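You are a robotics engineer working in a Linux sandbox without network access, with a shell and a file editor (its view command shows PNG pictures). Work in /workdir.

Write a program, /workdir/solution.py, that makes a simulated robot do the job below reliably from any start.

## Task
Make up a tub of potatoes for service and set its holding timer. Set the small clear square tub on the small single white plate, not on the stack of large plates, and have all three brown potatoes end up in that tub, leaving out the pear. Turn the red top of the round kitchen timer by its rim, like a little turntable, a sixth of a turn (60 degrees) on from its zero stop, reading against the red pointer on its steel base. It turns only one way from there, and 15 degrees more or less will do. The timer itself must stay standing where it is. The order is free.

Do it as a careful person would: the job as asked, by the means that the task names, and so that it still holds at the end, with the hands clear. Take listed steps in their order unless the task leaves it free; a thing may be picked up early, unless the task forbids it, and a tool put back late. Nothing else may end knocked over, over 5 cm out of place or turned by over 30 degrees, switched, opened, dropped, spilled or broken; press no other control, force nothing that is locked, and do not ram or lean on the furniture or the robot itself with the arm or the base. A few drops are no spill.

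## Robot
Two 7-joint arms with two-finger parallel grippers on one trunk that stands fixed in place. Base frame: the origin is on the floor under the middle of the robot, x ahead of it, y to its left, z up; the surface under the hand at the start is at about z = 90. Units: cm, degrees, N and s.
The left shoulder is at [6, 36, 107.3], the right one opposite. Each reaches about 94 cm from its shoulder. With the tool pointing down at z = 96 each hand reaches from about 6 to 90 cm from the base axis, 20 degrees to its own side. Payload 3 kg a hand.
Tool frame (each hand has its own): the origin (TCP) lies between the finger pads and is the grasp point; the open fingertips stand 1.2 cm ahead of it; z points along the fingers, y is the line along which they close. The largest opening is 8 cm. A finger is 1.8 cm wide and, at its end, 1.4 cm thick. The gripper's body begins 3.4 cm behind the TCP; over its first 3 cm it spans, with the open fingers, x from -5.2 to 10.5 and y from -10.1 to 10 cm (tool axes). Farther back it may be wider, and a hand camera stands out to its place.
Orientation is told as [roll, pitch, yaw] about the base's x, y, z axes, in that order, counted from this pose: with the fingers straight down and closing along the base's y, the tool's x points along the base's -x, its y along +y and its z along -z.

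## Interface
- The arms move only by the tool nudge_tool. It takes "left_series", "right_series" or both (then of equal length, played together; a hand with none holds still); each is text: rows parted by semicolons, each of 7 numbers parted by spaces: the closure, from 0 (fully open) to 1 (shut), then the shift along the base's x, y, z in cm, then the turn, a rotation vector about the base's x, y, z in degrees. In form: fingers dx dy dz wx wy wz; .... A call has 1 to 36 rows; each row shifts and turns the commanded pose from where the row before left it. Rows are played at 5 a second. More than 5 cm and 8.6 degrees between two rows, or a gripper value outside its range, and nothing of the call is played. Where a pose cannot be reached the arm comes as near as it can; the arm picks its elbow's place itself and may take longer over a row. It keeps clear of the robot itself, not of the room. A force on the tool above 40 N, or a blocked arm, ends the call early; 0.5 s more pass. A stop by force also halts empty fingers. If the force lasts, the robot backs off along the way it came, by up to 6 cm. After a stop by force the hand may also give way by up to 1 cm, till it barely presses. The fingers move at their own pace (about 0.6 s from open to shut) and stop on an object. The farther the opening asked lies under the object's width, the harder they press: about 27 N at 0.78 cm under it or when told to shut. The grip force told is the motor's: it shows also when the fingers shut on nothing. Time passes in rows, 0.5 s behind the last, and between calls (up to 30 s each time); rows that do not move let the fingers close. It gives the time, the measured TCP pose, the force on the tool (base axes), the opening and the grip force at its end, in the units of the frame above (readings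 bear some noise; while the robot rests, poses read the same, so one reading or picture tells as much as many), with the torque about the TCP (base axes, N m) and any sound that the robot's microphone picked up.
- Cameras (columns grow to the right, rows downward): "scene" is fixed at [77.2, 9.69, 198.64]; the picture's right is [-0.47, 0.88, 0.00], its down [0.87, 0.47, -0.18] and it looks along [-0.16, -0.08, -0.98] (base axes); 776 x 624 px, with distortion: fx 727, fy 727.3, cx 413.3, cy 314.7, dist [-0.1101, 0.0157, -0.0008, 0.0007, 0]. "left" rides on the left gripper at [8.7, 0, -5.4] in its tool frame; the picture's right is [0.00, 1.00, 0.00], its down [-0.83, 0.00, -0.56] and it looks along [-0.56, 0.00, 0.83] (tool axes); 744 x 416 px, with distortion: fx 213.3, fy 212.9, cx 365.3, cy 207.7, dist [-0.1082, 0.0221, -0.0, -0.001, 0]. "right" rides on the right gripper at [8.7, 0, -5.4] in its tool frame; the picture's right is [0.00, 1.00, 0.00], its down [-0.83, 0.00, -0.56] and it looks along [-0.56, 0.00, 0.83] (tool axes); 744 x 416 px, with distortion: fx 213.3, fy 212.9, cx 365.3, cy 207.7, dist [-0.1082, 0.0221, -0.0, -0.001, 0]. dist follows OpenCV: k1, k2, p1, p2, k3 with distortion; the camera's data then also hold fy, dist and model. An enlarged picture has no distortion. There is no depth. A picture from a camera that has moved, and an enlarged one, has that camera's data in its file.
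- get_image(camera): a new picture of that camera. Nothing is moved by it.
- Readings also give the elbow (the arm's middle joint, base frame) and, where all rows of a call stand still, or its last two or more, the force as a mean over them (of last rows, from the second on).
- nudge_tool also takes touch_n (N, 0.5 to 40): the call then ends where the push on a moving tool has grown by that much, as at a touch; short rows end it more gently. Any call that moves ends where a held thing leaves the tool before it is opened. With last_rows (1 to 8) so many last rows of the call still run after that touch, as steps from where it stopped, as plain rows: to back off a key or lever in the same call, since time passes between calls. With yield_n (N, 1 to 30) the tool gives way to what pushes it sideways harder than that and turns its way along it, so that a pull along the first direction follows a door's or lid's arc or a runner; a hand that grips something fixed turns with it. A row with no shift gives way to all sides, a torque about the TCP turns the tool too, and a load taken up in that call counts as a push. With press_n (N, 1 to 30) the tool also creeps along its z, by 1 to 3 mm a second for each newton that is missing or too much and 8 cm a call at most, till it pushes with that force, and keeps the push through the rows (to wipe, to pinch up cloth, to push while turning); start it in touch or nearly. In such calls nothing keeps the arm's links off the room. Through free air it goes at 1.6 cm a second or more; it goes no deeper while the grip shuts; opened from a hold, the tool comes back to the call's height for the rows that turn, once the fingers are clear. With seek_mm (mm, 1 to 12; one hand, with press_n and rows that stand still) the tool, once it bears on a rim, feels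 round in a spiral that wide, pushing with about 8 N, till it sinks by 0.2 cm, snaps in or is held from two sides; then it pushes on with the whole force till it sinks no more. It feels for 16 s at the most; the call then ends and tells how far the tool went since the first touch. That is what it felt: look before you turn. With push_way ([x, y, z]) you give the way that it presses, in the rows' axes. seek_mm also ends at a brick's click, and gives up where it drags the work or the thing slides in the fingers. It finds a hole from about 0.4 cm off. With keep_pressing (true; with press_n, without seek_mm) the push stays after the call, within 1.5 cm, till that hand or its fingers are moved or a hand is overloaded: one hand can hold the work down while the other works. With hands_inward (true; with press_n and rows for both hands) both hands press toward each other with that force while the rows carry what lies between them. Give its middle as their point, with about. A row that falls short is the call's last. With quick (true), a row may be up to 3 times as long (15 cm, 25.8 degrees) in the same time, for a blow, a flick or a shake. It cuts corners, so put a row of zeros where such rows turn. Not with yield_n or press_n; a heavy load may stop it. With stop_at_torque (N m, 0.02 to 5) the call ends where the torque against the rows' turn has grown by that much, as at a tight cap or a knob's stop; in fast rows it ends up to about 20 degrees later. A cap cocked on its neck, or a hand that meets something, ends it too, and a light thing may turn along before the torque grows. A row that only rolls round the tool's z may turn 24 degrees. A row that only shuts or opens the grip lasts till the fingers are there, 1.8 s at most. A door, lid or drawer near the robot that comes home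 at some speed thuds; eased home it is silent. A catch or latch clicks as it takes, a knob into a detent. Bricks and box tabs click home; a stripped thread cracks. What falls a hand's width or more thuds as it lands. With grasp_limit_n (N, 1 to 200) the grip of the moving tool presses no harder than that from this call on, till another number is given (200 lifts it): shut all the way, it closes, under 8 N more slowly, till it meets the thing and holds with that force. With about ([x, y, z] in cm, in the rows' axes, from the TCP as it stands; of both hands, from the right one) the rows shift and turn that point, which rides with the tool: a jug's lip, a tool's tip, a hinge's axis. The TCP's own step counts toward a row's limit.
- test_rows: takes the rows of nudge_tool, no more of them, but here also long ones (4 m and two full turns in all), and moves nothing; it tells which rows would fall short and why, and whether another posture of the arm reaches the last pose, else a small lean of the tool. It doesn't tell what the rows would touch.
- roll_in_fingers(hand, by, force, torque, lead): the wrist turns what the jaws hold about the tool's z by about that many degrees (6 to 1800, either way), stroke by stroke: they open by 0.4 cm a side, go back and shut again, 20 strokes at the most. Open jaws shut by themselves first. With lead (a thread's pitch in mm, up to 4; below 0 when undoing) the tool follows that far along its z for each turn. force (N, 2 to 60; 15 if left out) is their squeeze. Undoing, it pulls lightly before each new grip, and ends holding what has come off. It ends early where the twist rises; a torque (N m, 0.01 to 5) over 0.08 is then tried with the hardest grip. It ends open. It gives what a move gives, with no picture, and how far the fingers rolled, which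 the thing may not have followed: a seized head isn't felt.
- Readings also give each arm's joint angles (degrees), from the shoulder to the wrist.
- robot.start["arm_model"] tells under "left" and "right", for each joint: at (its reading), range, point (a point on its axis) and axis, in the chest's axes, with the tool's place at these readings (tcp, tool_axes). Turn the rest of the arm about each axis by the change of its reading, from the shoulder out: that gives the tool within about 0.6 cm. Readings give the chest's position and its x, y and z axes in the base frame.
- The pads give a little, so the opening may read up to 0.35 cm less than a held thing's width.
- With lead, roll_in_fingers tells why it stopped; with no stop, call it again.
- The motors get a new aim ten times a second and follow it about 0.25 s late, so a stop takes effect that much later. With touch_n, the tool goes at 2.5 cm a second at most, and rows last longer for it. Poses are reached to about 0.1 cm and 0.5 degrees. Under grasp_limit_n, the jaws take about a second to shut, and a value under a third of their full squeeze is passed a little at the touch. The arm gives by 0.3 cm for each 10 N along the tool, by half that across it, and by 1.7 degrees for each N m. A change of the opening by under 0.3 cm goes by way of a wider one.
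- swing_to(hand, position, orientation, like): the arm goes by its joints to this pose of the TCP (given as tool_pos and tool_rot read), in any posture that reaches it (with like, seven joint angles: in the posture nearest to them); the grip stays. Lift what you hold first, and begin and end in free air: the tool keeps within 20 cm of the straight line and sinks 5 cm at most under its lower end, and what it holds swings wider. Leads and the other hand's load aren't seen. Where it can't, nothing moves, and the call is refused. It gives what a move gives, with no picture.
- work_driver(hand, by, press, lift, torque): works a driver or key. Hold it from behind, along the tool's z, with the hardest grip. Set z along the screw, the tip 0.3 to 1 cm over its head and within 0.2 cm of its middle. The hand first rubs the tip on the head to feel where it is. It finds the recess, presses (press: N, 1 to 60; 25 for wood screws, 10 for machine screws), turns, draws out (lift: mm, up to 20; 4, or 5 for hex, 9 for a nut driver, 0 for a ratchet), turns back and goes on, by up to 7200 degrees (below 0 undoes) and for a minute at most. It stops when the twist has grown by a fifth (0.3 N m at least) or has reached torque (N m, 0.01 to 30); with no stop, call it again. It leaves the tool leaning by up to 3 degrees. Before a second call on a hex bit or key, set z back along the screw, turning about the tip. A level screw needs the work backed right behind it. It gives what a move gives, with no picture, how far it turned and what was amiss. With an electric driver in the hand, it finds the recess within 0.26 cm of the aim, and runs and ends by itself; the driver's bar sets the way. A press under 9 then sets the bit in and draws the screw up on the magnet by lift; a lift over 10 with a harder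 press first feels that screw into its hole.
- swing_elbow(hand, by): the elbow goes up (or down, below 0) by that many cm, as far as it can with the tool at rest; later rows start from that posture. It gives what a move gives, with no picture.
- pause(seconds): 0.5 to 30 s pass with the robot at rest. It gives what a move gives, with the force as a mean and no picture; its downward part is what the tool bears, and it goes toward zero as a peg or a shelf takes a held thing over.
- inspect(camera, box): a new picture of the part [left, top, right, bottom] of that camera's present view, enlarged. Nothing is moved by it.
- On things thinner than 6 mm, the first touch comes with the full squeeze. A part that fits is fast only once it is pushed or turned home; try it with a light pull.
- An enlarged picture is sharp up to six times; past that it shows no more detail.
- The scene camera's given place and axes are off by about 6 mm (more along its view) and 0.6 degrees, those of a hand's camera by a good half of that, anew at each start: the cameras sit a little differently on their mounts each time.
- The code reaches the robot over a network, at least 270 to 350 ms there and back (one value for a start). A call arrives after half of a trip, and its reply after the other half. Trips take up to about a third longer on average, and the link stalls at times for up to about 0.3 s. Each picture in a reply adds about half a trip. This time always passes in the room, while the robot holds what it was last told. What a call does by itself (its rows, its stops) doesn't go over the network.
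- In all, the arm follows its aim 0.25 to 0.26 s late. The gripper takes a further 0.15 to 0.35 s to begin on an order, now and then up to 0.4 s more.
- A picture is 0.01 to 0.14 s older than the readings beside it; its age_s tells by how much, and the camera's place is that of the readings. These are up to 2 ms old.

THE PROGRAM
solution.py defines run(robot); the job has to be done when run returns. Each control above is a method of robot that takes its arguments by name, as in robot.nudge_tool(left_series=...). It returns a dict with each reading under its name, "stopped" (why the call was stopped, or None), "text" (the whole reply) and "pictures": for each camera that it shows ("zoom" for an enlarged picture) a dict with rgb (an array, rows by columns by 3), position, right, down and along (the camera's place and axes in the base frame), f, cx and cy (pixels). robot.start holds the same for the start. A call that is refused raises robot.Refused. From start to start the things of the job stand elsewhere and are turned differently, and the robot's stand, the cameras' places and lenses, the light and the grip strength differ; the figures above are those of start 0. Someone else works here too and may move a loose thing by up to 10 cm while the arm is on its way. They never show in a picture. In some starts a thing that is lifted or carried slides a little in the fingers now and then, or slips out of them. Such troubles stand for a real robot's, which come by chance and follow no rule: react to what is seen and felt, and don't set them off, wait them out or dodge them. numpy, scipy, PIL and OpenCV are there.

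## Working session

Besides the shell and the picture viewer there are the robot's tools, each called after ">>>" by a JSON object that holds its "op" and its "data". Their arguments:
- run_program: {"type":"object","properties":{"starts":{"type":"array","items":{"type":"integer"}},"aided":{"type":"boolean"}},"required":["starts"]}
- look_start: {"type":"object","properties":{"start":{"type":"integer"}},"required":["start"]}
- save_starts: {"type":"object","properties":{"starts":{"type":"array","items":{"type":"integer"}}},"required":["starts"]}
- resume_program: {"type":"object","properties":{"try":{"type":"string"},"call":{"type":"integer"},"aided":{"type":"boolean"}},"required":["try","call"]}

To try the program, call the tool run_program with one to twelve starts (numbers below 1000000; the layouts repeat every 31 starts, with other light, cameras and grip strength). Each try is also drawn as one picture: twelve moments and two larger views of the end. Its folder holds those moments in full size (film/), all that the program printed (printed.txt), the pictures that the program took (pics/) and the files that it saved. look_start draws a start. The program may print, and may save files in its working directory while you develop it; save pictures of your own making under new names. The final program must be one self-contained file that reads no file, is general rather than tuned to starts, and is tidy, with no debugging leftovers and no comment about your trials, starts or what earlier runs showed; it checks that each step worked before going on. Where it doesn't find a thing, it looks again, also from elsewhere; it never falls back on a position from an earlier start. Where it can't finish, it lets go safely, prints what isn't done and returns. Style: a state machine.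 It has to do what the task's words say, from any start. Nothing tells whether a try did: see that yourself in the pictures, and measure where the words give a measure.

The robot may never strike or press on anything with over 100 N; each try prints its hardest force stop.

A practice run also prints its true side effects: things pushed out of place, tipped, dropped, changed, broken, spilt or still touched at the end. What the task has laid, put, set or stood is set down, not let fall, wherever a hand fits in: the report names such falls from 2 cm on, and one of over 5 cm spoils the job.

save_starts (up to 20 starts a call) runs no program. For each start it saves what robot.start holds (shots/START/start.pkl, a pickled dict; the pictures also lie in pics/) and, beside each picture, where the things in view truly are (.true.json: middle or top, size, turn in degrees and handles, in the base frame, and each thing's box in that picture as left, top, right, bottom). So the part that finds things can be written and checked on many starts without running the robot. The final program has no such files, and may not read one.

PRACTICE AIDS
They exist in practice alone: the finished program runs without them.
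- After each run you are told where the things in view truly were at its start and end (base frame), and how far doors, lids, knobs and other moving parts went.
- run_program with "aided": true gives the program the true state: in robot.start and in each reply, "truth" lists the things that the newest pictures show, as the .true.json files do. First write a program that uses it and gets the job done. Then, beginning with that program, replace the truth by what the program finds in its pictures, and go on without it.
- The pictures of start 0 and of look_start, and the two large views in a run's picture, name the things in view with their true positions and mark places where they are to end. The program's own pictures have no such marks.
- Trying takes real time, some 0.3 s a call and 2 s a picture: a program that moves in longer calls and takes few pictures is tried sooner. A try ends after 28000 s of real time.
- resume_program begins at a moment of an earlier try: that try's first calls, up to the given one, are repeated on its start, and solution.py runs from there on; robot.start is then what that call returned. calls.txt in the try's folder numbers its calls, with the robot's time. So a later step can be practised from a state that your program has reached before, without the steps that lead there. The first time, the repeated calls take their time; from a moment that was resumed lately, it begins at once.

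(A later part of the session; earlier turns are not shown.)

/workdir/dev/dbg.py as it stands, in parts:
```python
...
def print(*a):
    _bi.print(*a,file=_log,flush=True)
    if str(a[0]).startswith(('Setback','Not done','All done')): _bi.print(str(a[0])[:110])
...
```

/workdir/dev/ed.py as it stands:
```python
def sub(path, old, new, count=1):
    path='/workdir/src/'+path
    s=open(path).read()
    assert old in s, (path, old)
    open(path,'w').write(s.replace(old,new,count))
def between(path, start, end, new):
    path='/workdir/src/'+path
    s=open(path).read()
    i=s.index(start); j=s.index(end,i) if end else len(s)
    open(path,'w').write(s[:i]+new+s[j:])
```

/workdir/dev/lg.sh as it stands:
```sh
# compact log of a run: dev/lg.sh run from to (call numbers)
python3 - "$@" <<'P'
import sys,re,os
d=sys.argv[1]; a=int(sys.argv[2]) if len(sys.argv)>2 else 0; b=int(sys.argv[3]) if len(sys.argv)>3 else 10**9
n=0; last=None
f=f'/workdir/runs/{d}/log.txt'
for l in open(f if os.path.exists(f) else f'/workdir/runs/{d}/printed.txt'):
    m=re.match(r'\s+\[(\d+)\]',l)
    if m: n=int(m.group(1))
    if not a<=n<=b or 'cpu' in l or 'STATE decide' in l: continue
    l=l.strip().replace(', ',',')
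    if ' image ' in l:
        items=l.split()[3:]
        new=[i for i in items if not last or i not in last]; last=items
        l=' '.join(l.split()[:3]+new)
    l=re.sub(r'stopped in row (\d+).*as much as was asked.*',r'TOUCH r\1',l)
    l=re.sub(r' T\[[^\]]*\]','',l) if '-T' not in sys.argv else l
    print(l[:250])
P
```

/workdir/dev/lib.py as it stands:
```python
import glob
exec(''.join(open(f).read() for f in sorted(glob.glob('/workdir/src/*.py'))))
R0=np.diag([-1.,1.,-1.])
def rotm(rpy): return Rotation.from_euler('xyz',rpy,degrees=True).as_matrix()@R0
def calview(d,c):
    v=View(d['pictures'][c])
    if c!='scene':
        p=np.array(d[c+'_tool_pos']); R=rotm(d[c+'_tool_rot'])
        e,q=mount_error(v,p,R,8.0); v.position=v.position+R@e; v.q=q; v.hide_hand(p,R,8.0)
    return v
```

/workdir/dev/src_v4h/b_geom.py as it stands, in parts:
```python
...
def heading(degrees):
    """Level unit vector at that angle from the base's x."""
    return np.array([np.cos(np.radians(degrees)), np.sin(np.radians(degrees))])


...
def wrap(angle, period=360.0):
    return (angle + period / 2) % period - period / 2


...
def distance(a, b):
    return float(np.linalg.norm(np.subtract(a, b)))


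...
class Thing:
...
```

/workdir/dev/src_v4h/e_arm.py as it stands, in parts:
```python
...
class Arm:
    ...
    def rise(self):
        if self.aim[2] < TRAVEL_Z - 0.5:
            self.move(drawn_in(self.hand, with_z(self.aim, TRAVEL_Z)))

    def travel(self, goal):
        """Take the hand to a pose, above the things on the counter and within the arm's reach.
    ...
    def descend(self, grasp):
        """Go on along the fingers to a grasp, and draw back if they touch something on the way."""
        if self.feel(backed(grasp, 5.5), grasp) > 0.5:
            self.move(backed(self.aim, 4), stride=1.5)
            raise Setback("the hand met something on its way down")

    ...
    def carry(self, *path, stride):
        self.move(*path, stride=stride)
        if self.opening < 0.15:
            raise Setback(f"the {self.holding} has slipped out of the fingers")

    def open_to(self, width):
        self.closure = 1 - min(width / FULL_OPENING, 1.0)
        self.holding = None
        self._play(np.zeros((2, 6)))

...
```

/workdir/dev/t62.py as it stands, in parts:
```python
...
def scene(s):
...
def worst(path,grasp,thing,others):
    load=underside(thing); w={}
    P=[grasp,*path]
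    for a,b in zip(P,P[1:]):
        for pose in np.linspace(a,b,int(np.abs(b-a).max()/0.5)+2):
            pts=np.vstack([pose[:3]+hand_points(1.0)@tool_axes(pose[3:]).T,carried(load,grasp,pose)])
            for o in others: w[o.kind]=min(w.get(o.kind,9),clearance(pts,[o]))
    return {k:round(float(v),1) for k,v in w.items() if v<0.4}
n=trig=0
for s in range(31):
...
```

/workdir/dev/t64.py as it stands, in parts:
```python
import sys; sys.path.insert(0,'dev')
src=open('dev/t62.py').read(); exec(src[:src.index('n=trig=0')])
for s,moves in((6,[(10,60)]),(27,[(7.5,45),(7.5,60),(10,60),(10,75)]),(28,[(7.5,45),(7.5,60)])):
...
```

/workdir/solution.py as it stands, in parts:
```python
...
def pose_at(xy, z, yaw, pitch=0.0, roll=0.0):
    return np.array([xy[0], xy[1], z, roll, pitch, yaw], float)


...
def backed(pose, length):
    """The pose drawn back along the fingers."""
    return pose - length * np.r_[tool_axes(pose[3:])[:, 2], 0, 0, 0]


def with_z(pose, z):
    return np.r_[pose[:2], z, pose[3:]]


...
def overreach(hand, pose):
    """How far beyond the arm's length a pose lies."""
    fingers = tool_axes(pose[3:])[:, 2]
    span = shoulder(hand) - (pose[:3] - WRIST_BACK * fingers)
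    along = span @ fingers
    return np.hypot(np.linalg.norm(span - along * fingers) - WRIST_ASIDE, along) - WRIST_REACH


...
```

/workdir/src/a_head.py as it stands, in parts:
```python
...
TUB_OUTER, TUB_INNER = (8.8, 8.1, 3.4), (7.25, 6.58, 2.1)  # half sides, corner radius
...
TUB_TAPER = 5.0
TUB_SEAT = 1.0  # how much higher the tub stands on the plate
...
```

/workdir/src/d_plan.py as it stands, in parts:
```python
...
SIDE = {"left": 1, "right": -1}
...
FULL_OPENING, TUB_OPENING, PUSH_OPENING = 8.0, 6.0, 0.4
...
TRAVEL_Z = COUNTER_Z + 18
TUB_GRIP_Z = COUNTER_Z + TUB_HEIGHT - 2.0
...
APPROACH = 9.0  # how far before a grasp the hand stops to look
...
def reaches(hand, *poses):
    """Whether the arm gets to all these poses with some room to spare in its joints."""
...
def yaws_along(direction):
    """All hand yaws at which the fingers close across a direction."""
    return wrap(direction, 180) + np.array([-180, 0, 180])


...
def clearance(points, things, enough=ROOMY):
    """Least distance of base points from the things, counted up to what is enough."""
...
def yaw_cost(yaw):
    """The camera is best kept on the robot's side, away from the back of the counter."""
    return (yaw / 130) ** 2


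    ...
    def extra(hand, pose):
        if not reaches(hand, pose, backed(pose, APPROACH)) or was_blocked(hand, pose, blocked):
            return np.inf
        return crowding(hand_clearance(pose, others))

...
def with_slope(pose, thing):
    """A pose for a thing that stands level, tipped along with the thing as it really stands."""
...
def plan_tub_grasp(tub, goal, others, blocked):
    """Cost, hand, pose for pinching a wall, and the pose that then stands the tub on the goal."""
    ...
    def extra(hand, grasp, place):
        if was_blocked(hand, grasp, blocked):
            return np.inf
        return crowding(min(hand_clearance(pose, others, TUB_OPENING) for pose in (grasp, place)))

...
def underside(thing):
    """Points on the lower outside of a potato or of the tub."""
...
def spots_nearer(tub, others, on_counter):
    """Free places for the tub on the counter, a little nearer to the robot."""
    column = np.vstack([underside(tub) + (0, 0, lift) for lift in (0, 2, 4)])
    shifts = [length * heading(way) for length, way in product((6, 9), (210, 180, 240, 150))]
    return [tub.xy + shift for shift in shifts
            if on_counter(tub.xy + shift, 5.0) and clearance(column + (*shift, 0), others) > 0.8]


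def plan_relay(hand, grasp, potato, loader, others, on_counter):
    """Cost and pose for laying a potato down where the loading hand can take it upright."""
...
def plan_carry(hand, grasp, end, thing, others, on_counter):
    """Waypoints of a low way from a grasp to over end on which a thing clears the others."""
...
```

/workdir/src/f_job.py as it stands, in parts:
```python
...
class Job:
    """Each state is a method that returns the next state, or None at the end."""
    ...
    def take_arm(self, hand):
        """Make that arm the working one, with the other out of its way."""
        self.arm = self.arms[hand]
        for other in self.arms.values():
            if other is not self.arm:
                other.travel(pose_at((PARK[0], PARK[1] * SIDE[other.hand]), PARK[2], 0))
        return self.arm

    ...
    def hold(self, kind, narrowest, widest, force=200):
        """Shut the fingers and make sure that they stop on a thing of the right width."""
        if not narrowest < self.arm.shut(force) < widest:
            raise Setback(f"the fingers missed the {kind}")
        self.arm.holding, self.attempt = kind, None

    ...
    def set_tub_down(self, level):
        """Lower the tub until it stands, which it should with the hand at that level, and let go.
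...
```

View /workdir/runs/027_start3385/film.png

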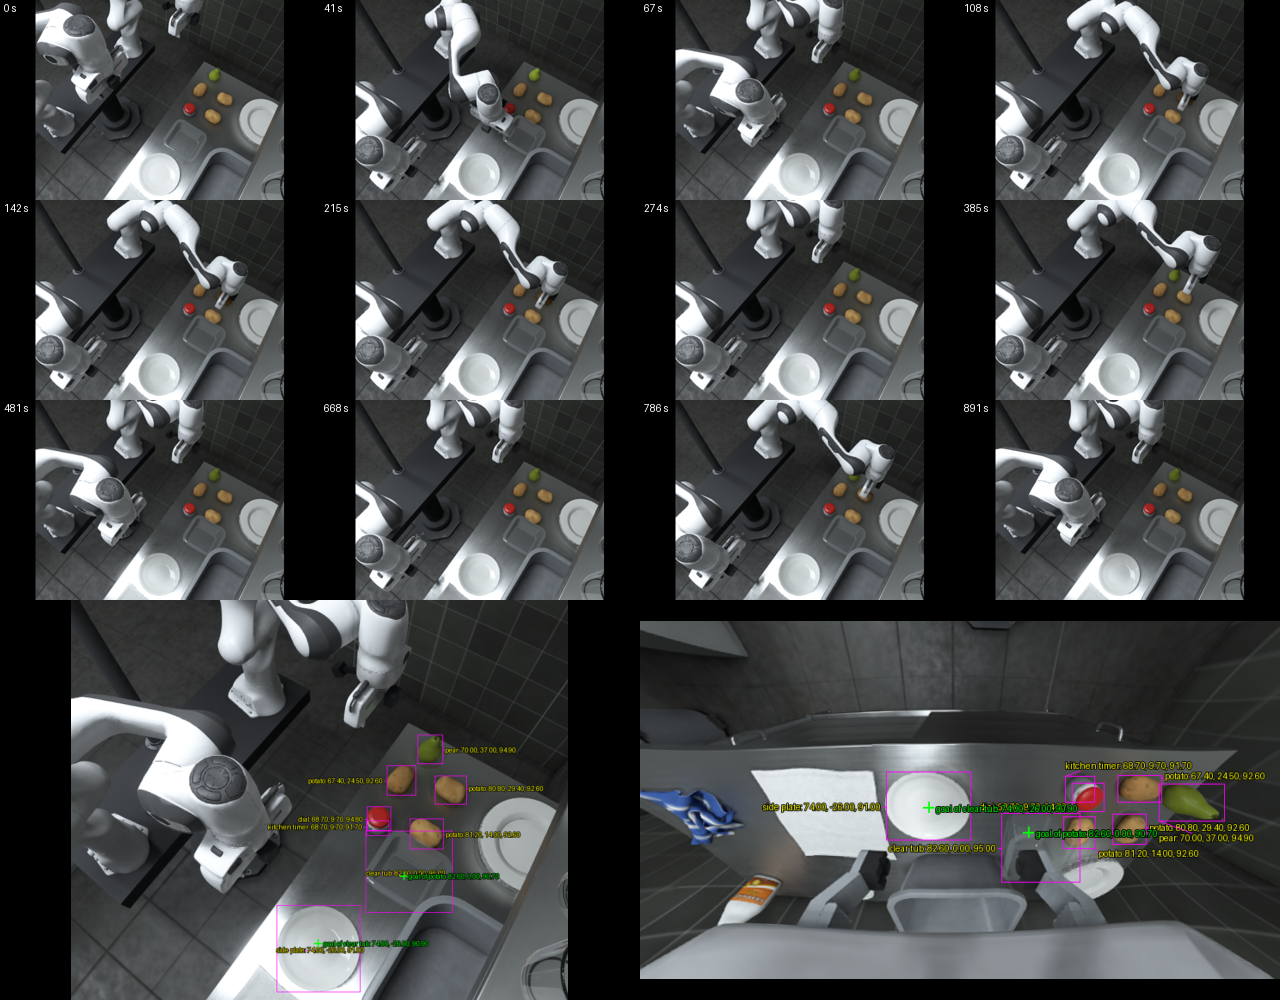

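```bash
cd /workdir
bash dev/lg.sh 027_start3375 5 60 | cut -c1-200 | grep -v "^STATE survey"; cat > dev/t65.py <<'E'
import sys; sys.path.insert(0,'dev')
from lib import *
for tubx,tuby in((82.8,-0.2),(84,0)):
  for hand,yaw in(('left',-90),('right',90)):
    roll=5*np.sin(np.radians(yaw-180))
    for p in(0,-8,-15,8,15):
        g=pose_at((tubx-7.2,tuby),98,yaw,p,roll)
        print(tubx,hand,p,[round(overreach(hand,q),1) for q in(g,backed(g,5.5),with_z(g,102.5),with_z(g,108))])
E
python3 dev/t65.py
```

```text
[5] t13.9 l [54.02,39.99,117.94] [-0.1,0.0,0.0] F[0.7,0.2,0.0] w8.0 q-2,-14,-2
[6] t16.8 r [74.3,-4.54,109.16] [0.0,0.0,0.0] F[-0.8,-0.4,-0.2] w7.98 q20,43,9
[7] image right tub[76.0,-2.0,95.0]y180.0t0 plate[74.0,-21.0,91.0]y180.0t0 potato[80.0,18.1,92.6]y-27.0t0 potato[67.7,28.5,92.6]y-69.0t0 potato[82.0,32.0,92.6]y180.0t0 dial[68.0,12.3,94.8]y0.0t timer[
STATE grasp_tub | loaded 0 heap 0 | plate(74.1,-21.2,0,q0.92) tub(76.2,-2.0,1,q0.85) timer(67.7,12.2,118,q0.96) pear(69.5,41.6,-139,q0.47) bowl(105.0,-14.1,0,q0.37) potato(67.3,28.3,118,q0.95) potato(
PRELUDE [81.2  3.3] (np.float64(0.873253329957859),'left',array([ 68.97530225, -2.06597252, 98.        ,  5.        ,
0.        ,-89.475     ]),array([ 74. ,  3.3, 99. ,  5. ,  0. ,-90. ]))
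[8] t21.7 r [53.92,-39.99,118.11] [0.1,-0.1,0.0] F[-0.7,0.1,0.0] w7.98 q-1,-15,-3
[9] t23.4 l [54.02,40.01,117.93] [0.0,0.0,0.0] F[-0.3,0.2,0.3] w5.99 q-2,-14,-2
[10] t27.6 l [68.21,-2.06,108.14] [5.1,0.0,-89.4] F[-0.4,0.1,0.7] w5.99 q20,32,17
[11] t29.3 l [68.18,-2.08,107.06] [5.1,0.0,-89.3] F[-0.2,-0.1,0.7] w5.99 q20,32,17 {'touch_n': 4.0}
[12] t34.5 l [69.02,-2.06,97.98] [5.1,0.0,-89.3] F[0.2,0.0,0.2] w5.99 q20,37,16 {'touch_n': 4.0}
[13] t36.4 l [69.02,-2.06,97.98] [4.8,0.0,-89.4] F[1.9,-1.4,-0.4] w0.29 q20,37,16 {'grasp_limit_n': 200}
STATE place_tub | loaded 0 heap 0 | plate(74.1,-21.2,0,q0.92) tub(76.2,-2.0,1,q0.85) timer(67.7,12.2,118,q0.96) pear(69.5,41.6,-139,q0.47) bowl(105.0,-14.1,0,q0.37) potato(67.3,28.3,118,q0.95) potato(
[14] t39.9 l [74.03,3.35,105.45] [4.8,0.0,-89.9] F[1.0,0.9,-3.5] w0.29 q16,39,15
[15] t42.4 l [73.92,3.29,102.82] [5.6,-0.1,-89.8] F[0.0,0.2,-2.4] w0.29 q16,38,15 {'touch_n': 3.0} TOUCH r8
[16] t44.1 l [73.92,3.27,102.77] [5.2,-0.3,-89.8] F[-1.4,0.9,-2.5] w1.31 q16,39,15
[17] t46.8 l [74.01,3.29,98.97] [5.2,-0.2,-89.8] F[-0.5,0.5,0.6] w1.3 q16,40,15 {'touch_n': 5.0}
[18] t48.6 l [74.01,3.28,98.96] [5.0,0.3,-89.8] F[0.7,0.1,-1.2] w6.08 q16,41,15
[19] t50.4 l [73.52,3.22,103.94] [5.0,0.3,-89.9] F[0.5,0.1,-1.2] w6.08 q16,38,15
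[20] t51.9 l [73.5,3.22,107.94] [5.0,0.2,-89.8] F[-0.3,-0.2,0.0] w6.08 q16,37,15
[21] t53.6 l [73.51,3.27,107.9] [5.1,0.0,-89.8] F[0.5,0.1,0.4] w7.98 q16,37,16
[22] t57.2 l [57.17,22.01,119.94] [-0.7,-0.1,-0.4] F[-0.3,-0.8,0.5] w7.98 q9,-6,5
[23] t59.7 r [56.89,-19.91,120.09] [-0.1,0.0,0.0] F[0.2,0.5,0.3] w7.98 q8,-5,9
[24] image left tub[81.4,2.2,95.0]y168.0t0
[25] image right
STATE check_tub | loaded 0 heap 0 | plate(74.1,-21.2,0,q0.92) tub(81.2,3.3,0,q1.00) timer(67.6,12.2,128,q0.96) pear(69.5,41.6,-139,q0.47) bowl(105.0,-14.1,0,q0.37) potato(67.3,28.3,117,q0.95) potato(7
[26] t64.7 r [53.93,-39.96,118.01] [0.1,0.0,0.0] F[0.2,0.4,0.3] w7.98 q-1,-15,-3
[27] t67.6 l [75.03,7.4,110.01] [-0.6,0.0,0.0] F[0.4,-0.4,0.5] w7.98 q18,41,8
[28] image left
STATE grasp_tub | loaded 0 heap 0 | plate(74.1,-21.2,0,q0.92) tub(81.5,2.1,-13,q0.77) timer(67.6,12.2,128,q0.96) pear(69.5,41.6,-139,q0.47) bowl(105.0,-14.1,0,q0.37) potato(67.3,28.3,117,q0.95) potato
[29] t70.4 l [75.03,7.43,110.02] [-0.6,0.0,0.0] F[-0.6,0.1,-0.3] w6.0 q18,41,8
[30] t74.5 l [73.85,3.82,107.91] [4.4,0.3,-102.8] F[0.9,0.2,0.3] w6.0 q11,39,22
[31] t76.1 l [73.85,3.86,106.9] [4.3,0.3,-102.6] F[0.1,-0.3,0.7] w6.0 q11,39,22 {'touch_n': 4.0}
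[32] t80.1 l [74.29,3.71,101.55] [4.2,0.3,-102.7] F[0.7,0.1,1.0] w6.0 q11,41,22 {'touch_n': 4.0} TOUCH r15
[33] t81.7 l [73.98,3.72,105.53] [4.4,0.3,-102.7] F[0.6,0.5,0.3] w6.0 q11,39,22
Setback: the hand met something on its way down
STATE recover | loaded 0 heap 0 | plate(74.1,-21.2,0,q0.92) tub(81.5,2.1,-13,q0.77) timer(67.6,12.2,128,q0.96) pear(69.5,41.6,-139,q0.47) bowl(105.0,-14.1,0,q0.37) potato(67.3,28.3,117,q0.95) potato(7
[34] t82.8 l [74.06,3.77,107.9] [4.3,0.3,-102.7] F[0.1,0.1,-0.8] w6.0 q12,39,22
[35] t84.4 l [74.04,3.76,107.92] [4.3,0.3,-102.7] F[-0.6,-0.3,0.6] w8.01 q12,39,22
[36] t85.7 r [53.93,-39.96,118.01] [0.0,0.0,0.0] F[-0.3,-0.1,0.0] w7.98 q-1,-15,-3
[37] t89.8 l [57.04,22.09,119.94] [0.1,-0.3,0.1] F[-0.4,0.6,0.2] w8.01 q4,-6,11
[38] t92.2 r [56.91,-19.88,120.06] [-0.1,0.1,-0.1] F[0.2,0.2,-0.9] w7.98 q8,-5,10
[39] image left tub[75.4,-3.8,95.0]y168.0t0
[40] image right
STATE check_tub | loaded 0 heap 0 | plate(74.1,-21.2,0,q0.92) tub(81.5,2.1,-13,q0.77) timer(67.7,12.2,125,q0.95) pear(69.6,41.6,-139,q0.45) bowl(105.0,-14.1,0,q0.37) potato(67.4,28.3,117,q0.94) potato
[41] t100.1 r [54.01,-39.94,118.04] [0.1,0.0,0.0] F[0.4,-0.5,0.7] w7.98 q-1,-14,-3
[42] t103.0 l [74.81,6.6,109.06] [0.2,-0.2,0.0] F[-0.2,-0.8,0.7] w8.01 q16,42,13
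[43] image left
[44] t107.4 l [72.79,2.43,109.05] [0.1,-0.3,0.0] F[-1.0,-0.2,-0.3] w8.01 q19,41,14
[45] image left
[46] t110.3 l [69.54,-3.68,109.1] [0.1,-0.3,0.0] F[0.0,-0.2,-0.6] w8.01 q24,42,14
[47] image left
STATE grasp_tub | loaded 0 heap 0 | plate(74.1,-21.2,0,q0.92) tub(75.5,-3.9,-12,q0.87) timer(67.7,12.2,125,q0.95) pear(69.6,41.6,-139,q0.45) bowl(105.0,-14.1,0,q0.37) potato(67.4,28.3,117,q0.94) potat
[48] t115.6 l [53.99,40.05,118.06] [0.0,-0.3,-0.1] F[0.8,-0.4,0.2] w8.01 q-3,-15,-2
[49] t117.3 r [54.02,-39.91,118.02] [0.0,0.0,0.0] F[0.6,-0.4,0.5] w6.02 q-1,-14,-3
[50] t121.0 r [73.89,-10.97,108.02] [4.6,0.1,-11.7] F[0.5,-0.1,0.2] w6.02 q14,32,8
[51] t122.7 r [73.99,-10.91,107.05] [4.7,0.1,-11.7] F[-0.1,0.7,-0.4] w6.02 q14,32,8 {'touch_n': 4.0}
[52] t127.7 r [74.11,-10.23,98.01] [4.7,0.1,-11.7] F[-0.2,0.6,0.0] w6.02 q14,36,7 {'touch_n': 4.0}
[53] t129.8 r [74.06,-10.2,98.02] [4.6,0.1,-11.7] F[0.0,-0.8,0.6] w0.29 q14,36,7 {'grasp_limit_n': 200}
STATE place_tub | loaded 0 heap 0 | plate(74.1,-21.2,0,q0.92) tub(75.5,-3.9,-12,q0.87) timer(67.7,12.2,125,q0.95) pear(69.6,41.6,-139,q0.45) bowl(105.0,-14.1,0,q0.37) potato(67.4,28.3,117,q0.94) potat
[54] t134.2 r [73.99,-27.7,102.49] [5.1,0.2,-0.1] F[-0.2,-0.3,-3.1] w0.29 q1,26,6
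[55] image right tub[73.9,-21.2,99.6]y180.0t1 pear[70.0,42.0,94.9]y180.0t0
[56] t137.7 r [74.01,-27.75,99.21] [5.1,0.3,-0.1] F[0.3,-0.3,-2.8] w0.29 q1,28,6 {'touch_n': 3.0} TOUCH r10
[57] t139.6 r [74.01,-27.74,99.19] [4.9,0.0,-0.2] F[-1.0,0.4,0.9] w5.95 q1,28,6
[58] t141.5 r [74.01,-28.16,104.12] [4.9,0.0,-0.2] F[-0.3,-0.2,-0.2] w5.95 q0,25,6
[59] t142.9 r [74.02,-28.24,107.96] [4.9,0.0,-0.2] F[0.7,-0.5,0.9] w5.95 q0,24,6
[60] t144.6 r [73.97,-28.18,107.94] [4.9,0.0,-0.2] F[0.2,0.6,0.0] w7.97 q0,24,6
STATE check_tub | loaded 0 heap 0 | plate(74.1,-21.2,0,q0.92) tub(74.1,-21.2,0,q1.00) timer(67.7,12.2,125,q0.95) pear(69.6,41.6,-139,q0.45) bowl(105.0,-14.1,0,q0.37) potato(67.4,28.3,117,q0.94) potato
82.8 left 0 [np.float64(-1.4), np.float64(-0.7), np.float64(-0.6), np.float64(0.8)]
82.8 left -8 [np.float64(-2.7), np.float64(-2.5), np.float64(-1.9), np.float64(-0.6)]
82.8 left -15 [np.float64(-3.8), np.float64(-3.9), np.float64(-3.1), np.float64(-1.8)]
82.8 left 8 [np.float64(0.0), np.float64(1.0), np.float64(0.9), np.float64(2.3)]
82.8 left 15 [np.float64(1.3), np.float64(2.6), np.float64(2.1), np.float64(3.5)]
82.8 right 0 [np.float64(-1.6), np.float64(-0.9), np.float64(-0.7), np.float64(0.7)]
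82.8 right -8 [np.float64(-2.9), np.float64(-2.6), np.float64(-2.1), np.float64(-0.7)]
82.8 right -15 [np.float64(-4.0), np.float64(-4.1), np.float64(-3.3), np.float64(-1.9)]
82.8 right 8 [np.float64(-0.2), np.float64(0.8), np.float64(0.7), np.float64(2.1)]
82.8 right 15 [np.float64(1.1), np.float64(2.4), np.float64(1.9), np.float64(3.3)]
84 left 0 [np.float64(-0.4), np.float64(0.2), np.float64(0.4), np.float64(1.8)]
84 left -8 [np.float64(-1.8), np.float64(-1.5), np.float64(-1.0), np.float64(0.4)]
84 left -15 [np.float64(-2.8), np.float64(-2.9), np.float64(-2.1), np.float64(-0.8)]
84 left 8 [np.float64(1.0), np.float64(2.0), np.float64(1.8), np.float64(3.2)]
84 left 15 [np.float64(2.2), np.float64(3.5), np.float64(3.0), np.float64(4.4)]
84 right 0 [np.float64(-0.4), np.float64(0.2), np.float64(0.4), np.float64(1.8)]
84 right -8 [np.float64(-1.8), np.float64(-1.5), np.float64(-1.0), np.float64(0.4)]
84 right -15 [np.float64(-2.8), np.float64(-2.9), np.float64(-2.1), np.float64(-0.8)]
84 right 8 [np.float64(1.0), np.float64(2.0), np.float64(1.8), np.float64(3.2)]
84 right 15 [np.float64(2.2), np.float64(3.5), np.float64(3.0), np.float64(4.4)]
```

```bash
cd /workdir; cp dev/src_v4h/f_job.py src/f_job.py; python3 - <<'E'
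import sys; sys.path.insert(0,'dev')
from ed import *
between('d_plan.py','def spots_nearer(','def plan_relay(','')
between('d_plan.py','def plan_tub_grasp(','    def extra(hand, grasp, place):','''def plan_tub_grasp(tub, goal, others, blocked):
    """Cost, hand, pose for pinching a wall, and the pose that then stands the tub on the goal.

    The hand may lean along the wall, which takes it farther out.
    """
    options = []
    for hand, wall, lean in product(SIDE, range(4), (0, -8, 8, -15, 15)):
        outward = tub.yaw + 90 * wall
        arm = TUB_INNER[wall % 2] - 0.05
        for yaw in yaws_along(outward + 90):
            roll = TUB_TAPER * np.sin(np.radians(yaw - outward))
            level = pose_at(tub.xy + arm * heading(outward), tub.top - 2.0, yaw, lean, roll)
            grasp, square = with_slope(level, tub), wrap(yaw, 90)
            for turn in (-square, 0.0):
                place = pose_at(goal + arm * heading(outward + turn), TUB_GRIP_Z + TUB_SEAT,
                                yaw + turn, lean, roll)
                cost = (yaw_cost(yaw) + yaw_cost(yaw + turn) + abs(square + turn) / 30
                        + abs(lean) / 3 - 0.3 * SIDE[hand] * heading(outward)[1]
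                        - SIDE[hand] * goal[1] / 40)
                if reaches(hand, with_z(grasp, TRAVEL_Z), with_z(place, TRAVEL_Z)):
                    options.append((cost, hand, grasp, place))

''')
E
cat > dev/t66.py <<'E'
import sys; sys.path.insert(0,'dev')
src=open('dev/t62.py').read(); exec(src[:src.index('n=trig=0')])
from collections import Counter
from multiprocessing import Pool
def one(s):
    C=Counter(); out=[]
    T=scene(s); tub0=[t for t in T if t.kind=='tub'][0]; plate=[t for t in T if t.kind=='plate'][0]
    oth=[t for t in T if t is not tub0]
    for r,a in [(0,0)]+list(product((4,6,8,10),range(0,360,10))):
        tub=replace(tub0,xy=tub0.xy+r*heading(a))
        rest=clearance(underside(tub),oth)
        if rest<-0.4 or tub.xy[0]<plate.xy[0]-6: continue
        C['n']+=1
        pl=plan_tub_grasp(tub,plate.xy,oth,[])
        if not pl:
            free=plan_tub_grasp(tub,plate.xy,[],[])
            k='reach' if not free else 'room'; C[k]+=1; out.append((k,tuple(float(x) for x in tub.xy.round(1)),round(float(rest),1)))
            continue
        _,hand,g,goal=pl
        C[f'lean{abs(round(g[4]))}']+=1
        if r==0 and abs(g[4])>1: out.append(('LEAN AT START',))
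        if tub.xy[0]>plate.xy[0]+3:
            w=worst(plan_carry(hand,g,goal,tub,oth,lambda xy,m:True)+[goal+(0,0,1.2,0,0,0)],g,tub,oth)
            if w and min(w.values())<min(rest,0.1)-0.15: C['graze']+=1; out.append(('graze',tuple(float(x) for x in tub.xy.round(1)),round(float(rest),1),w))
    return s,C,out
with Pool(4) as P: R=P.map(one,range(31))
for s,C,out in R:
    if out: print(s,out)
print(sum((C for _,C,_ in R),Counter()))
E
nproc; time python3 dev/t66.py
```

```text
2
0 [('graze', (72.3, -11.8), 0.0, {'plate': -0.9}), ('graze', (73.7, -10.8), 0.0, {'plate': -0.2})]
1 [('graze', (67.5, -7.2), 0.0, {'plate': -0.9}), ('graze', (68.8, -5.9), 0.0, {'plate': -0.9})]
2 [('graze', (72.4, -10.8), 0.0, {'plate': -0.7}), ('graze', (73.0, -10.5), 0.0, {'plate': -0.4}), ('graze', (72.0, -12.9), 0.0, {'plate': -0.9}), ('graze', (73.1, -12.6), 0.0, {'plate': -0.9}), ('graze', (74.0, -12.2), 0.0, {'plate': -0.4}), ('graze', (74.9, -11.6), 0.0, {'plate': -0.3}), ('graze', (75.6, -10.9), 0.0, {'plate': -0.2}), ('graze', (72.4, -14.9), 0.0, {'plate': -0.9}), ('graze', (73.7, -14.5), 0.0, {'plate': -0.7, 'bowl': 0.3}), ('graze', (75.0, -13.9), 0.0, {'plate': -0.7}), ('graze', (76.1, -13.1), 0.0, {'plate': -0.6, 'bowl': 0.3}), ('graze', (72.7, -16.8), 0.0, {'plate': -0.9}), ('graze', (74.4, -16.4), 0.0, {'plate': -0.9, 'bowl': -0.4}), ('graze', (76.0, -15.7), 0.0, {'plate': -0.9, 'bowl': -1.0})]
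3 [('graze', (72.4, -10.8), 0.0, {'plate': -0.7}), ('graze', (73.0, -10.5), 0.0, {'plate': -0.4}), ('graze', (72.0, -12.9), 0.0, {'plate': -0.9}), ('graze', (73.1, -12.6), 0.0, {'plate': -0.9}), ('graze', (74.0, -12.2), 0.0, {'plate': -0.4}), ('graze', (74.9, -11.6), 0.0, {'plate': -0.3}), ('graze', (75.6, -10.9), 0.0, {'plate': -0.2}), ('graze', (72.4, -14.9), 0.0, {'plate': -0.9}), ('graze', (73.7, -14.5), 0.0, {'plate': -0.7, 'bowl': 0.3}), ('graze', (75.0, -13.9), 0.0, {'plate': -0.7}), ('graze', (76.1, -13.1), 0.0, {'plate': -0.6, 'bowl': 0.3}), ('graze', (72.7, -16.8), 0.0, {'plate': -0.9}), ('graze', (74.4, -16.4), 0.0, {'plate': -0.9, 'bowl': -0.4}), ('graze', (76.0, -15.7), 0.0, {'plate': -0.9, 'bowl': -1.0})]
4 [('graze', (67.4, -10.8), 0.0, {'plate': -0.7}), ('graze', (68.0, -10.5), 0.0, {'plate': -0.4}), ('graze', (67.0, -12.9), 0.0, {'plate': -0.9}), ('graze', (68.1, -12.6), 0.0, {'plate': -0.9}), ('graze', (69.0, -12.2), 0.0, {'plate': -0.4}), ('graze', (69.9, -11.6), 0.0, {'plate': -0.3}), ('graze', (70.6, -10.9), 0.0, {'plate': -0.2}), ('graze', (67.4, -14.9), 0.0, {'plate': -0.9}), ('graze', (68.7, -14.5), 0.0, {'plate': -0.7, 'bowl': 0.3}), ('graze', (70.0, -13.9), 0.0, {'plate': -0.7}), ('graze', (71.1, -13.1), 0.0, {'plate': -0.6, 'bowl': 0.3}), ('graze', (67.7, -16.8), 0.0, {'plate': -0.9}), ('graze', (69.4, -16.4), 0.0, {'plate': -0.9, 'bowl': -0.4}), ('graze', (71.0, -15.7), 0.0, {'plate': -0.9, 'bowl': -1.0})]
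6 [('graze', (77.4, -10.8), 0.0, {'plate': -0.7}), ('graze', (78.0, -10.5), 0.0, {'plate': -0.4}), ('graze', (77.0, -12.9), 0.0, {'plate': -0.9}), ('graze', (78.1, -12.6), 0.0, {'plate': -0.9}), ('graze', (79.0, -12.2), 0.0, {'plate': -0.4}), ('graze', (79.9, -11.6), 0.0, {'plate': -0.3}), ('graze', (80.6, -10.9), 0.0, {'plate': -0.2}), ('graze', (77.4, -14.9), 0.0, {'plate': -0.9}), ('graze', (78.7, -14.5), 0.0, {'plate': -0.7, 'bowl': 0.3}), ('graze', (80.0, -13.9), 0.0, {'plate': -0.7}), ('graze', (81.1, -13.1), 0.0, {'plate': -0.6, 'bowl': 0.3}), ('graze', (77.7, -16.8), 0.0, {'plate': -0.9}), ('graze', (79.4, -16.4), 0.0, {'plate': -0.9, 'bowl': -0.4}), ('graze', (81.0, -15.7), 0.0, {'plate': -0.9, 'bowl': -1.0})]
7 [('graze', (72.4, -5.8), 0.0, {'plate': -0.7}), ('graze', (73.0, -5.5), 0.0, {'plate': -0.4}), ('graze', (72.0, -7.9), 0.0, {'plate': -0.9}), ('graze', (73.1, -7.6), 0.0, {'plate': -0.9}), ('graze', (74.0, -7.2), 0.0, {'plate': -0.4}), ('graze', (74.9, -6.6), 0.0, {'plate': -0.3}), ('graze', (75.6, -5.9), 0.0, {'plate': -0.2}), ('graze', (72.4, -9.9), 0.0, {'plate': -0.9}), ('graze', (73.7, -9.5), 0.0, {'plate': -0.7, 'bowl': 0.3}), ('graze', (75.0, -8.9), 0.0, {'plate': -0.7}), ('graze', (76.1, -8.1), 0.0, {'plate': -0.6, 'bowl': 0.3}), ('graze', (72.7, -11.8), 0.0, {'plate': -0.9}), ('graze', (74.4, -11.4), 0.0, {'plate': -0.9, 'bowl': -0.4}), ('graze', (76.0, -10.7), 0.0, {'plate': -0.9, 'bowl': -1.0})]
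8 [('graze', (72.4, -5.8), 0.0, {'plate': -0.7}), ('graze', (73.0, -5.5), 0.0, {'plate': -0.4}), ('graze', (72.0, -7.9), 0.0, {'plate': -0.9}), ('graze', (73.1, -7.6), 0.0, {'plate': -0.9}), ('graze', (74.0, -7.2), 0.0, {'plate': -0.4}), ('graze', (74.9, -6.6), 0.0, {'plate': -0.3}), ('graze', (75.6, -5.9), 0.0, {'plate': -0.2}), ('graze', (72.4, -9.9), 0.0, {'plate': -0.9}), ('graze', (73.7, -9.5), 0.0, {'plate': -0.7, 'bowl': 0.3}), ('graze', (75.0, -8.9), 0.0, {'plate': -0.7}), ('graze', (76.1, -8.1), 0.0, {'plate': -0.6, 'bowl': 0.3}), ('graze', (72.7, -11.8), 0.0, {'plate': -0.9}), ('graze', (74.4, -11.4), 0.0, {'plate': -0.9, 'bowl': -0.4}), ('graze', (76.0, -10.7), 0.0, {'plate': -0.9, 'bowl': -1.0})]
9 [('graze', (72.4, -5.8), 0.0, {'plate': -0.7}), ('graze', (73.0, -5.5), 0.0, {'plate': -0.4}), ('graze', (72.0, -7.9), 0.0, {'plate': -0.9}), ('graze', (73.1, -7.6), 0.0, {'plate': -0.9}), ('graze', (74.0, -7.2), 0.0, {'plate': -0.4}), ('graze', (74.9, -6.6), 0.0, {'plate': -0.3}), ('graze', (75.6, -5.9), 0.0, {'plate': -0.2}), ('graze', (72.4, -9.9), 0.0, {'plate': -0.9}), ('graze', (73.7, -9.5), 0.0, {'plate': -0.7, 'bowl': 0.3}), ('graze', (75.0, -8.9), 0.0, {'plate': -0.7}), ('graze', (76.1, -8.1), 0.0, {'plate': -0.6, 'bowl': 0.3}), ('graze', (72.7, -11.8), 0.0, {'plate': -0.9}), ('graze', (74.4, -11.4), 0.0, {'plate': -0.9, 'bowl': -0.4}), ('graze', (76.0, -10.7), 0.0, {'plate': -0.9, 'bowl': -1.0})]
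10 [('graze', (72.4, -10.8), 0.0, {'plate': -0.7}), ('graze', (73.0, -10.5), 0.0, {'plate': -0.4}), ('graze', (72.0, -12.9), 0.0, {'plate': -0.9}), ('graze', (73.1, -12.6), 0.0, {'plate': -0.9}), ('graze', (74.0, -12.2), 0.0, {'plate': -0.4}), ('graze', (74.9, -11.6), 0.0, {'plate': -0.3}), ('graze', (75.6, -10.9), 0.0, {'plate': -0.2}), ('graze', (72.4, -14.9), 0.0, {'plate': -0.9}), ('graze', (73.7, -14.5), 0.0, {'plate': -0.7, 'bowl': 0.3}), ('graze', (75.0, -13.9), 0.0, {'plate': -0.7}), ('graze', (76.1, -13.1), 0.0, {'plate': -0.6, 'bowl': 0.3}), ('graze', (77.4, 0.7), -0.3, {'plate': 0.3, 'timer': -0.5, 'bowl': 0.4}), ('graze', (72.7, -16.8), 0.0, {'plate': -0.9}), ('graze', (74.4, -16.4), 0.0, {'plate': -0.9, 'bowl': -0.4}), ('graze', (76.0, -15.7), 0.0, {'plate': -0.9, 'bowl': -1.0})]
11 [('graze', (67.4, -10.8), 0.0, {'plate': -0.7}), ('graze', (68.0, -10.5), 0.0, {'plate': -0.4}), ('graze', (67.0, -12.9), 0.0, {'plate': -0.9}), ('graze', (68.1, -12.6), 0.0, {'plate': -0.9}), ('graze', (69.0, -12.2), 0.0, {'plate': -0.4}), ('graze', (69.9, -11.6), 0.0, {'plate': -0.3}), ('graze', (70.6, -10.9), 0.0, {'plate': -0.2}), ('graze', (67.4, -14.9), 0.0, {'plate': -0.9}), ('graze', (68.7, -14.5), 0.0, {'plate': -0.7, 'bowl': 0.3}), ('graze', (70.0, -13.9), 0.0, {'plate': -0.7}), ('graze', (71.1, -13.1), 0.0, {'plate': -0.6, 'bowl': 0.3}), ('graze', (67.7, -16.8), 0.0, {'plate': -0.9}), ('graze', (69.4, -16.4), 0.0, {'plate': -0.9, 'bowl': -0.4}), ('graze', (71.0, -15.7), 0.0, {'plate': -0.9, 'bowl': -1.0})]
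12 [('graze', (67.4, -5.8), 0.0, {'plate': -0.7}), ('graze', (68.0, -5.5), 0.0, {'plate': -0.4}), ('graze', (67.0, -7.9), 0.0, {'plate': -0.9}), ('graze', (68.1, -7.6), 0.0, {'plate': -0.9}), ('graze', (69.0, -7.2), 0.0, {'plate': -0.4}), ('graze', (69.9, -6.6), 0.0, {'plate': -0.3}), ('graze', (70.6, -5.9), 0.0, {'plate': -0.2}), ('graze', (67.4, -9.9), 0.0, {'plate': -0.9}), ('graze', (68.7, -9.5), 0.0, {'plate': -0.7, 'bowl': 0.3}), ('graze', (70.0, -8.9), 0.0, {'plate': -0.7}), ('graze', (71.1, -8.1), 0.0, {'plate': -0.6, 'bowl': 0.3}), ('graze', (67.7, -11.8), 0.0, {'plate': -0.9}), ('graze', (69.4, -11.4), 0.0, {'plate': -0.9, 'bowl': -0.4}), ('graze', (71.0, -10.7), 0.0, {'plate': -0.9, 'bowl': -1.0})]
13 [('graze', (67.6, -9.7), 0.0, {'plate': -0.4}), ('graze', (68.2, -11.6), 0.0, {'plate': -0.9}), ('graze', (69.5, -11.0), 0.0, {'plate': -0.3}), ('graze', (70.6, -10.2), 0.0, {'plate': -0.2}), ('graze', (67.2, -13.9), 0.0, {'plate': -0.9}), ('graze', (68.9, -13.5), 0.0, {'plate': -0.9}), ('graze', (70.5, -12.8), 0.0, {'plate': -0.6}), ('graze', (71.9, -11.8), 0.0, {'plate': -0.3, 'bowl': 0.1})]
14 [('graze', (72.0, -8.1), 0.0, {'plate': -0.9}), ('graze', (73.3, -6.8), 0.0, {'plate': -0.9}), ('graze', (74.3, -5.4), 0.0, {'plate': -0.2})]
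15 [('graze', (72.6, -9.2), 0.0, {'plate': -0.2}), ('graze', (72.5, -11.8), 0.0, {'plate': -0.9}), ('graze', (73.9, -10.8), 0.0, {'plate': -0.3})]
16 [('graze', (77.4, -10.8), 0.0, {'plate': -0.7}), ('graze', (78.0, -10.5), 0.0, {'plate': -0.4}), ('graze', (77.0, -12.9), 0.0, {'plate': -0.9}), ('graze', (78.1, -12.6), 0.0, {'plate': -0.9}), ('graze', (79.0, -12.2), 0.0, {'plate': -0.4}), ('graze', (79.9, -11.6), 0.0, {'plate': -0.3}), ('graze', (80.6, -10.9), 0.0, {'plate': -0.2}), ('graze', (81.1, -0.9), 0.1, {'plate': 0.3, 'timer': -0.1}), ('graze', (77.4, -14.9), 0.0, {'plate': -0.9}), ('graze', (78.7, -14.5), 0.0, {'plate': -0.7, 'bowl': 0.3}), ('graze', (80.0, -13.9), 0.0, {'plate': -0.7}), ('graze', (81.1, -13.1), 0.0, {'plate': -0.6, 'bowl': 0.3}), ('graze', (77.7, -16.8), 0.0, {'plate': -0.9}), ('graze', (79.4, -16.4), 0.0, {'plate': -0.9, 'bowl': -0.4}), ('graze', (81.0, -15.7), 0.0, {'plate': -0.9, 'bowl': -1.0})]
17 [('graze', (72.4, -5.8), 0.0, {'plate': -0.7}), ('graze', (73.0, -5.5), 0.0, {'plate': -0.4}), ('graze', (72.0, -7.9), 0.0, {'plate': -0.9}), ('graze', (73.1, -7.6), 0.0, {'plate': -0.9}), ('graze', (74.0, -7.2), 0.0, {'plate': -0.4}), ('graze', (74.9, -6.6), 0.0, {'plate': -0.3}), ('graze', (75.6, -5.9), 0.0, {'plate': -0.2}), ('graze', (72.4, -9.9), 0.0, {'plate': -0.9}), ('graze', (73.7, -9.5), 0.0, {'plate': -0.7, 'bowl': 0.3}), ('graze', (75.0, -8.9), 0.0, {'plate': -0.7}), ('graze', (76.1, -8.1), 0.0, {'plate': -0.6, 'bowl': 0.3}), ('graze', (72.7, -11.8), 0.0, {'plate': -0.9}), ('graze', (74.4, -11.4), 0.0, {'plate': -0.9, 'bowl': -0.4}), ('graze', (76.0, -10.7), 0.0, {'plate': -0.9, 'bowl': -1.0})]
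19 [('graze', (72.8, -6.5), 0.0, {'plate': -0.9})]
20 [('graze', (69.4, -10.4), 0.0, {'plate': -0.9}), ('graze', (70.8, -10.5), 0.0, {'plate': -0.4}), ('graze', (72.2, -10.4), 0.0, {'plate': -0.3, 'bowl': 0.3}), ('graze', (69.1, -12.3), 0.0, {'plate': -0.9}), ('graze', (70.8, -12.5), 0.0, {'plate': -0.8}), ('graze', (72.5, -12.3), -0.0, {'plate': -0.8, 'bowl': -0.0})]
21 [('graze', (72.4, -10.8), 0.0, {'plate': -0.7}), ('graze', (73.0, -10.5), 0.0, {'plate': -0.4}), ('graze', (72.0, -12.9), 0.0, {'plate': -0.9}), ('graze', (73.1, -12.6), 0.0, {'plate': -0.9}), ('graze', (74.0, -12.2), 0.0, {'plate': -0.4}), ('graze', (74.9, -11.6), 0.0, {'plate': -0.3}), ('graze', (75.6, -10.9), 0.0, {'plate': -0.2}), ('graze', (72.4, -14.9), 0.0, {'plate': -0.9}), ('graze', (73.7, -14.5), 0.0, {'plate': -0.7, 'bowl': 0.3}), ('graze', (75.0, -13.9), 0.0, {'plate': -0.7}), ('graze', (76.1, -13.1), 0.0, {'plate': -0.6, 'bowl': 0.3}), ('graze', (72.7, -16.8), 0.0, {'plate': -0.9}), ('graze', (74.4, -16.4), 0.0, {'plate': -0.9, 'bowl': -0.4}), ('graze', (76.0, -15.7), 0.0, {'plate': -0.9, 'bowl': -1.0})]
22 [('graze', (77.4, -15.8), 0.0, {'plate': -0.7}), ('graze', (78.0, -15.5), 0.0, {'plate': -0.4}), ('graze', (77.0, -17.9), 0.0, {'plate': -0.9}), ('graze', (78.1, -17.6), 0.0, {'plate': -0.9}), ('graze', (79.0, -17.2), 0.0, {'plate': -0.4}), ('graze', (79.9, -16.6), 0.0, {'plate': -0.3}), ('graze', (80.6, -15.9), 0.0, {'plate': -0.2}), ('graze', (77.4, -19.9), 0.0, {'plate': -0.9}), ('graze', (78.7, -19.5), 0.0, {'plate': -0.7, 'bowl': 0.3}), ('graze', (80.0, -18.9), 0.0, {'plate': -0.7}), ('graze', (81.1, -18.1), 0.0, {'plate': -0.6, 'bowl': 0.3}), ('graze', (77.7, -21.8), 0.0, {'plate': -0.9}), ('graze', (79.4, -21.4), 0.0, {'plate': -0.9, 'bowl': -0.4}), ('graze', (81.0, -20.7), 0.0, {'plate':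 -0.9, 'bowl': -1.0})]
23 [('graze', (72.4, -10.8), 0.0, {'plate': -0.7}), ('graze', (73.0, -10.5), 0.0, {'plate': -0.4}), ('graze', (72.0, -12.9), 0.0, {'plate': -0.9}), ('graze', (73.1, -12.6), 0.0, {'plate': -0.9}), ('graze', (74.0, -12.2), 0.0, {'plate': -0.4}), ('graze', (74.9, -11.6), 0.0, {'plate': -0.3}), ('graze', (75.6, -10.9), 0.0, {'plate': -0.2}), ('graze', (72.4, -14.9), 0.0, {'plate': -0.9}), ('graze', (73.7, -14.5), 0.0, {'plate': -0.7, 'bowl': 0.3}), ('graze', (75.0, -13.9), 0.0, {'plate': -0.7}), ('graze', (76.1, -13.1), 0.0, {'plate': -0.6, 'bowl': 0.3}), ('graze', (72.7, -16.8), 0.0, {'plate': -0.9}), ('graze', (74.4, -16.4), 0.0, {'plate': -0.9, 'bowl': -0.4}), ('graze', (76.0, -15.7), 0.0, {'plate': -0.9, 'bowl': -1.0})]
24 [('graze', (73.1, -6.4), 0.0, {'plate': -0.9}), ('graze', (73.0, -9.0), 0.0, {'plate': -0.9}), ('graze', (74.4, -8.0), 0.0, {'plate': -0.6}), ('graze', (75.7, -6.7), 0.0, {'plate': -0.3})]
26 [('graze', (67.7, -10.5), 0.0, {'plate': -0.3}), ('graze', (68.6, -10.1), 0.0, {'plate': -0.2}), ('graze', (68.3, -12.4), 0.0, {'plate': -0.6}), ('graze', (69.6, -11.8), 0.0, {'plate': -0.4}), ('graze', (70.7, -11.0), -0.1, {'plate': -0.4, 'bowl': -0.1}), ('graze', (67.3, -14.7), 0.0, {'plate': -0.9}), ('graze', (69.0, -14.3), 0.0, {'plate': -0.9, 'bowl': -0.8}), ('graze', (70.6, -13.6), 0.0, {'plate': -0.8, 'bowl': 0.0})]
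27 [('graze', (77.4, -5.8), 0.0, {'plate': -0.7}), ('graze', (78.0, -5.5), 0.0, {'plate': -0.4}), ('graze', (77.0, -7.9), 0.0, {'plate': -0.9}), ('graze', (78.1, -7.6), 0.0, {'plate': -0.9}), ('graze', (79.0, -7.2), 0.0, {'plate': -0.4}), ('graze', (79.9, -6.6), 0.0, {'plate': -0.3}), ('graze', (80.6, -5.9), 0.0, {'plate': -0.2}), ('graze', (77.4, -9.9), 0.0, {'plate': -0.9}), ('graze', (78.7, -9.5), 0.0, {'plate': -0.7, 'bowl': 0.3}), ('graze', (80.0, -8.9), 0.0, {'plate': -0.7}), ('graze', (81.1, -8.1), 0.0, {'plate': -0.6, 'bowl': 0.3}), ('reach', (82.4, 5.7), 0.4), ('graze', (77.7, -11.8), 0.0, {'plate': -0.9}), ('graze', (79.4, -11.4), 0.0, {'plate': -0.9, 'bowl': -0.4}), ('graze', (81.0, -10.7), 0.0, {'plate': -0.9, 'bowl': -1.0})]
28 [('graze', (77.4, -5.8), 0.0, {'plate': -0.7}), ('graze', (78.0, -5.5), 0.0, {'plate': -0.4}), ('graze', (77.0, -7.9), 0.0, {'plate': -0.9}), ('graze', (78.1, -7.6), 0.0, {'plate': -0.9}), ('graze', (79.0, -7.2), 0.0, {'plate': -0.4}), ('graze', (79.9, -6.6), 0.0, {'plate': -0.3}), ('graze', (80.6, -5.9), 0.0, {'plate': -0.2}), ('graze', (77.4, -9.9), 0.0, {'plate': -0.9}), ('graze', (78.7, -9.5), 0.0, {'plate': -0.7, 'bowl': 0.3}), ('graze', (80.0, -8.9), 0.0, {'plate': -0.7}), ('graze', (81.1, -8.1), 0.0, {'plate': -0.6, 'bowl': 0.3}), ('reach', (82.4, 5.7), -0.2), ('graze', (77.7, -11.8), 0.0, {'plate': -0.9}), ('graze', (79.4, -11.4), 0.0, {'plate': -0.9, 'bowl': -0.4}), ('graze', (81.0, -10.7), 0.0, {'plate': -0.9, 'bowl': -1.0})]
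29 [('graze', (72.1, -18.8), 0.0, {'plate': -0.9}), ('graze', (73.4, -17.5), 0.0, {'plate': -0.4}), ('graze', (74.4, -16.1), 0.0, {'plate': -0.2})]
30 [('graze', (72.5, -9.9), 0.0, {'plate': -0.8}), ('graze', (72.6, -12.2), 0.0, {'plate': -0.9}), ('graze', (73.7, -11.4), 0.0, {'plate': -0.9}), ('graze', (74.7, -10.4), 0.0, {'plate': -0.3}), ('graze', (72.0, -14.7), 0.0, {'plate': -0.9}), ('graze', (73.6, -14.0), 0.0, {'plate': -0.9}), ('graze', (75.0, -13.0), 0.0, {'plate': -0.7}), ('graze', (76.3, -11.7), 0.0, {'plate': -0.4})]
Counter({'n': 3006, 'lean0': 2990, 'graze': 288, 'lean8': 10, 'lean15': 4, 'reach': 2})
real	2m10.616s
user	4m17.573s
sys	0m0.255s
```

```bash
cd /workdir; python3 - <<'E'
import sys; sys.path.insert(0,'dev')
from ed import *
sub('d_plan.py','''                if reaches(hand, with_z(grasp, TRAVEL_Z), with_z(place, TRAVEL_Z)):
                    options.append((cost, hand, grasp, place))''','''                if reaches(hand, backed(grasp, APPROACH), with_z(grasp, grasp[2] + 5),
                           with_z(place, TRAVEL_Z)):
                    options.append((cost, hand, grasp, place))''')
s=open('dev/t66.py').read()
s=s.replace("if rest<-0.4 or","if distance(tub.xy,plate.xy)<17 or rest<-0.4 or").replace("if tub.xy[0]>plate.xy[0]+3:","if tub.xy[0]>plate.xy[0]+5:").replace("Pool(4)","Pool(2)")
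open('dev/t66.py','w').write(s)
E
python3 dev/t66.py | cut -c1-400
cat > dev/far.py <<'E'


# ---- development only: first slide the tub far out, partly under the bowl's rim
_grasp_tub = Job.grasp_tub
def _far(self):
    if getattr(self, 'went', False) or self.plate.xy[0] < 72 or self.tub.xy[1] < -4 or self.tub.xy[0] > 78:
        return _grasp_tub(self)
    self.went = True
    spot = np.array([82.2, 4.2])
    plan = plan_tub_grasp(self.tub, spot, [], [])
    print('PRELUDE', spot, plan)
    _, hand, self.grasp, self.goal = plan
    arm = self.take_arm(hand)
    self.tub_checked = None
    arm.open_to(TUB_OPENING); arm.travel(backed(self.grasp, APPROACH)); arm.descend(self.grasp)
    self.hold("tub", 0.15, 2.0)
    arm.carry(with_z(self.grasp, 98.9), with_z(self.goal, 98.9), stride=1.0)
    self.set_tub_down(98.0); arm.rise(); arm.open_to(8.0)
    self.tub = Thing("tub", spot, self.tub.yaw, 100.0)
    return self.survey
Job.grasp_tub = _far
E
bash dev/build.sh dbg far
```

```text
10 [('graze', (77.4, 0.7), -0.3, {'plate': 0.3, 'timer': -0.5, 'bowl': 0.4})]
13 [('graze', (70.6, -10.2), 0.0, {'plate': -0.2})]
16 [('graze', (81.1, -0.9), 0.1, {'plate': 0.3, 'timer': -0.1})]
Counter({'n': 1992, 'lean0': 1984, 'lean8': 6, 'graze': 3, 'lean15': 2})
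1546 solution.py
```

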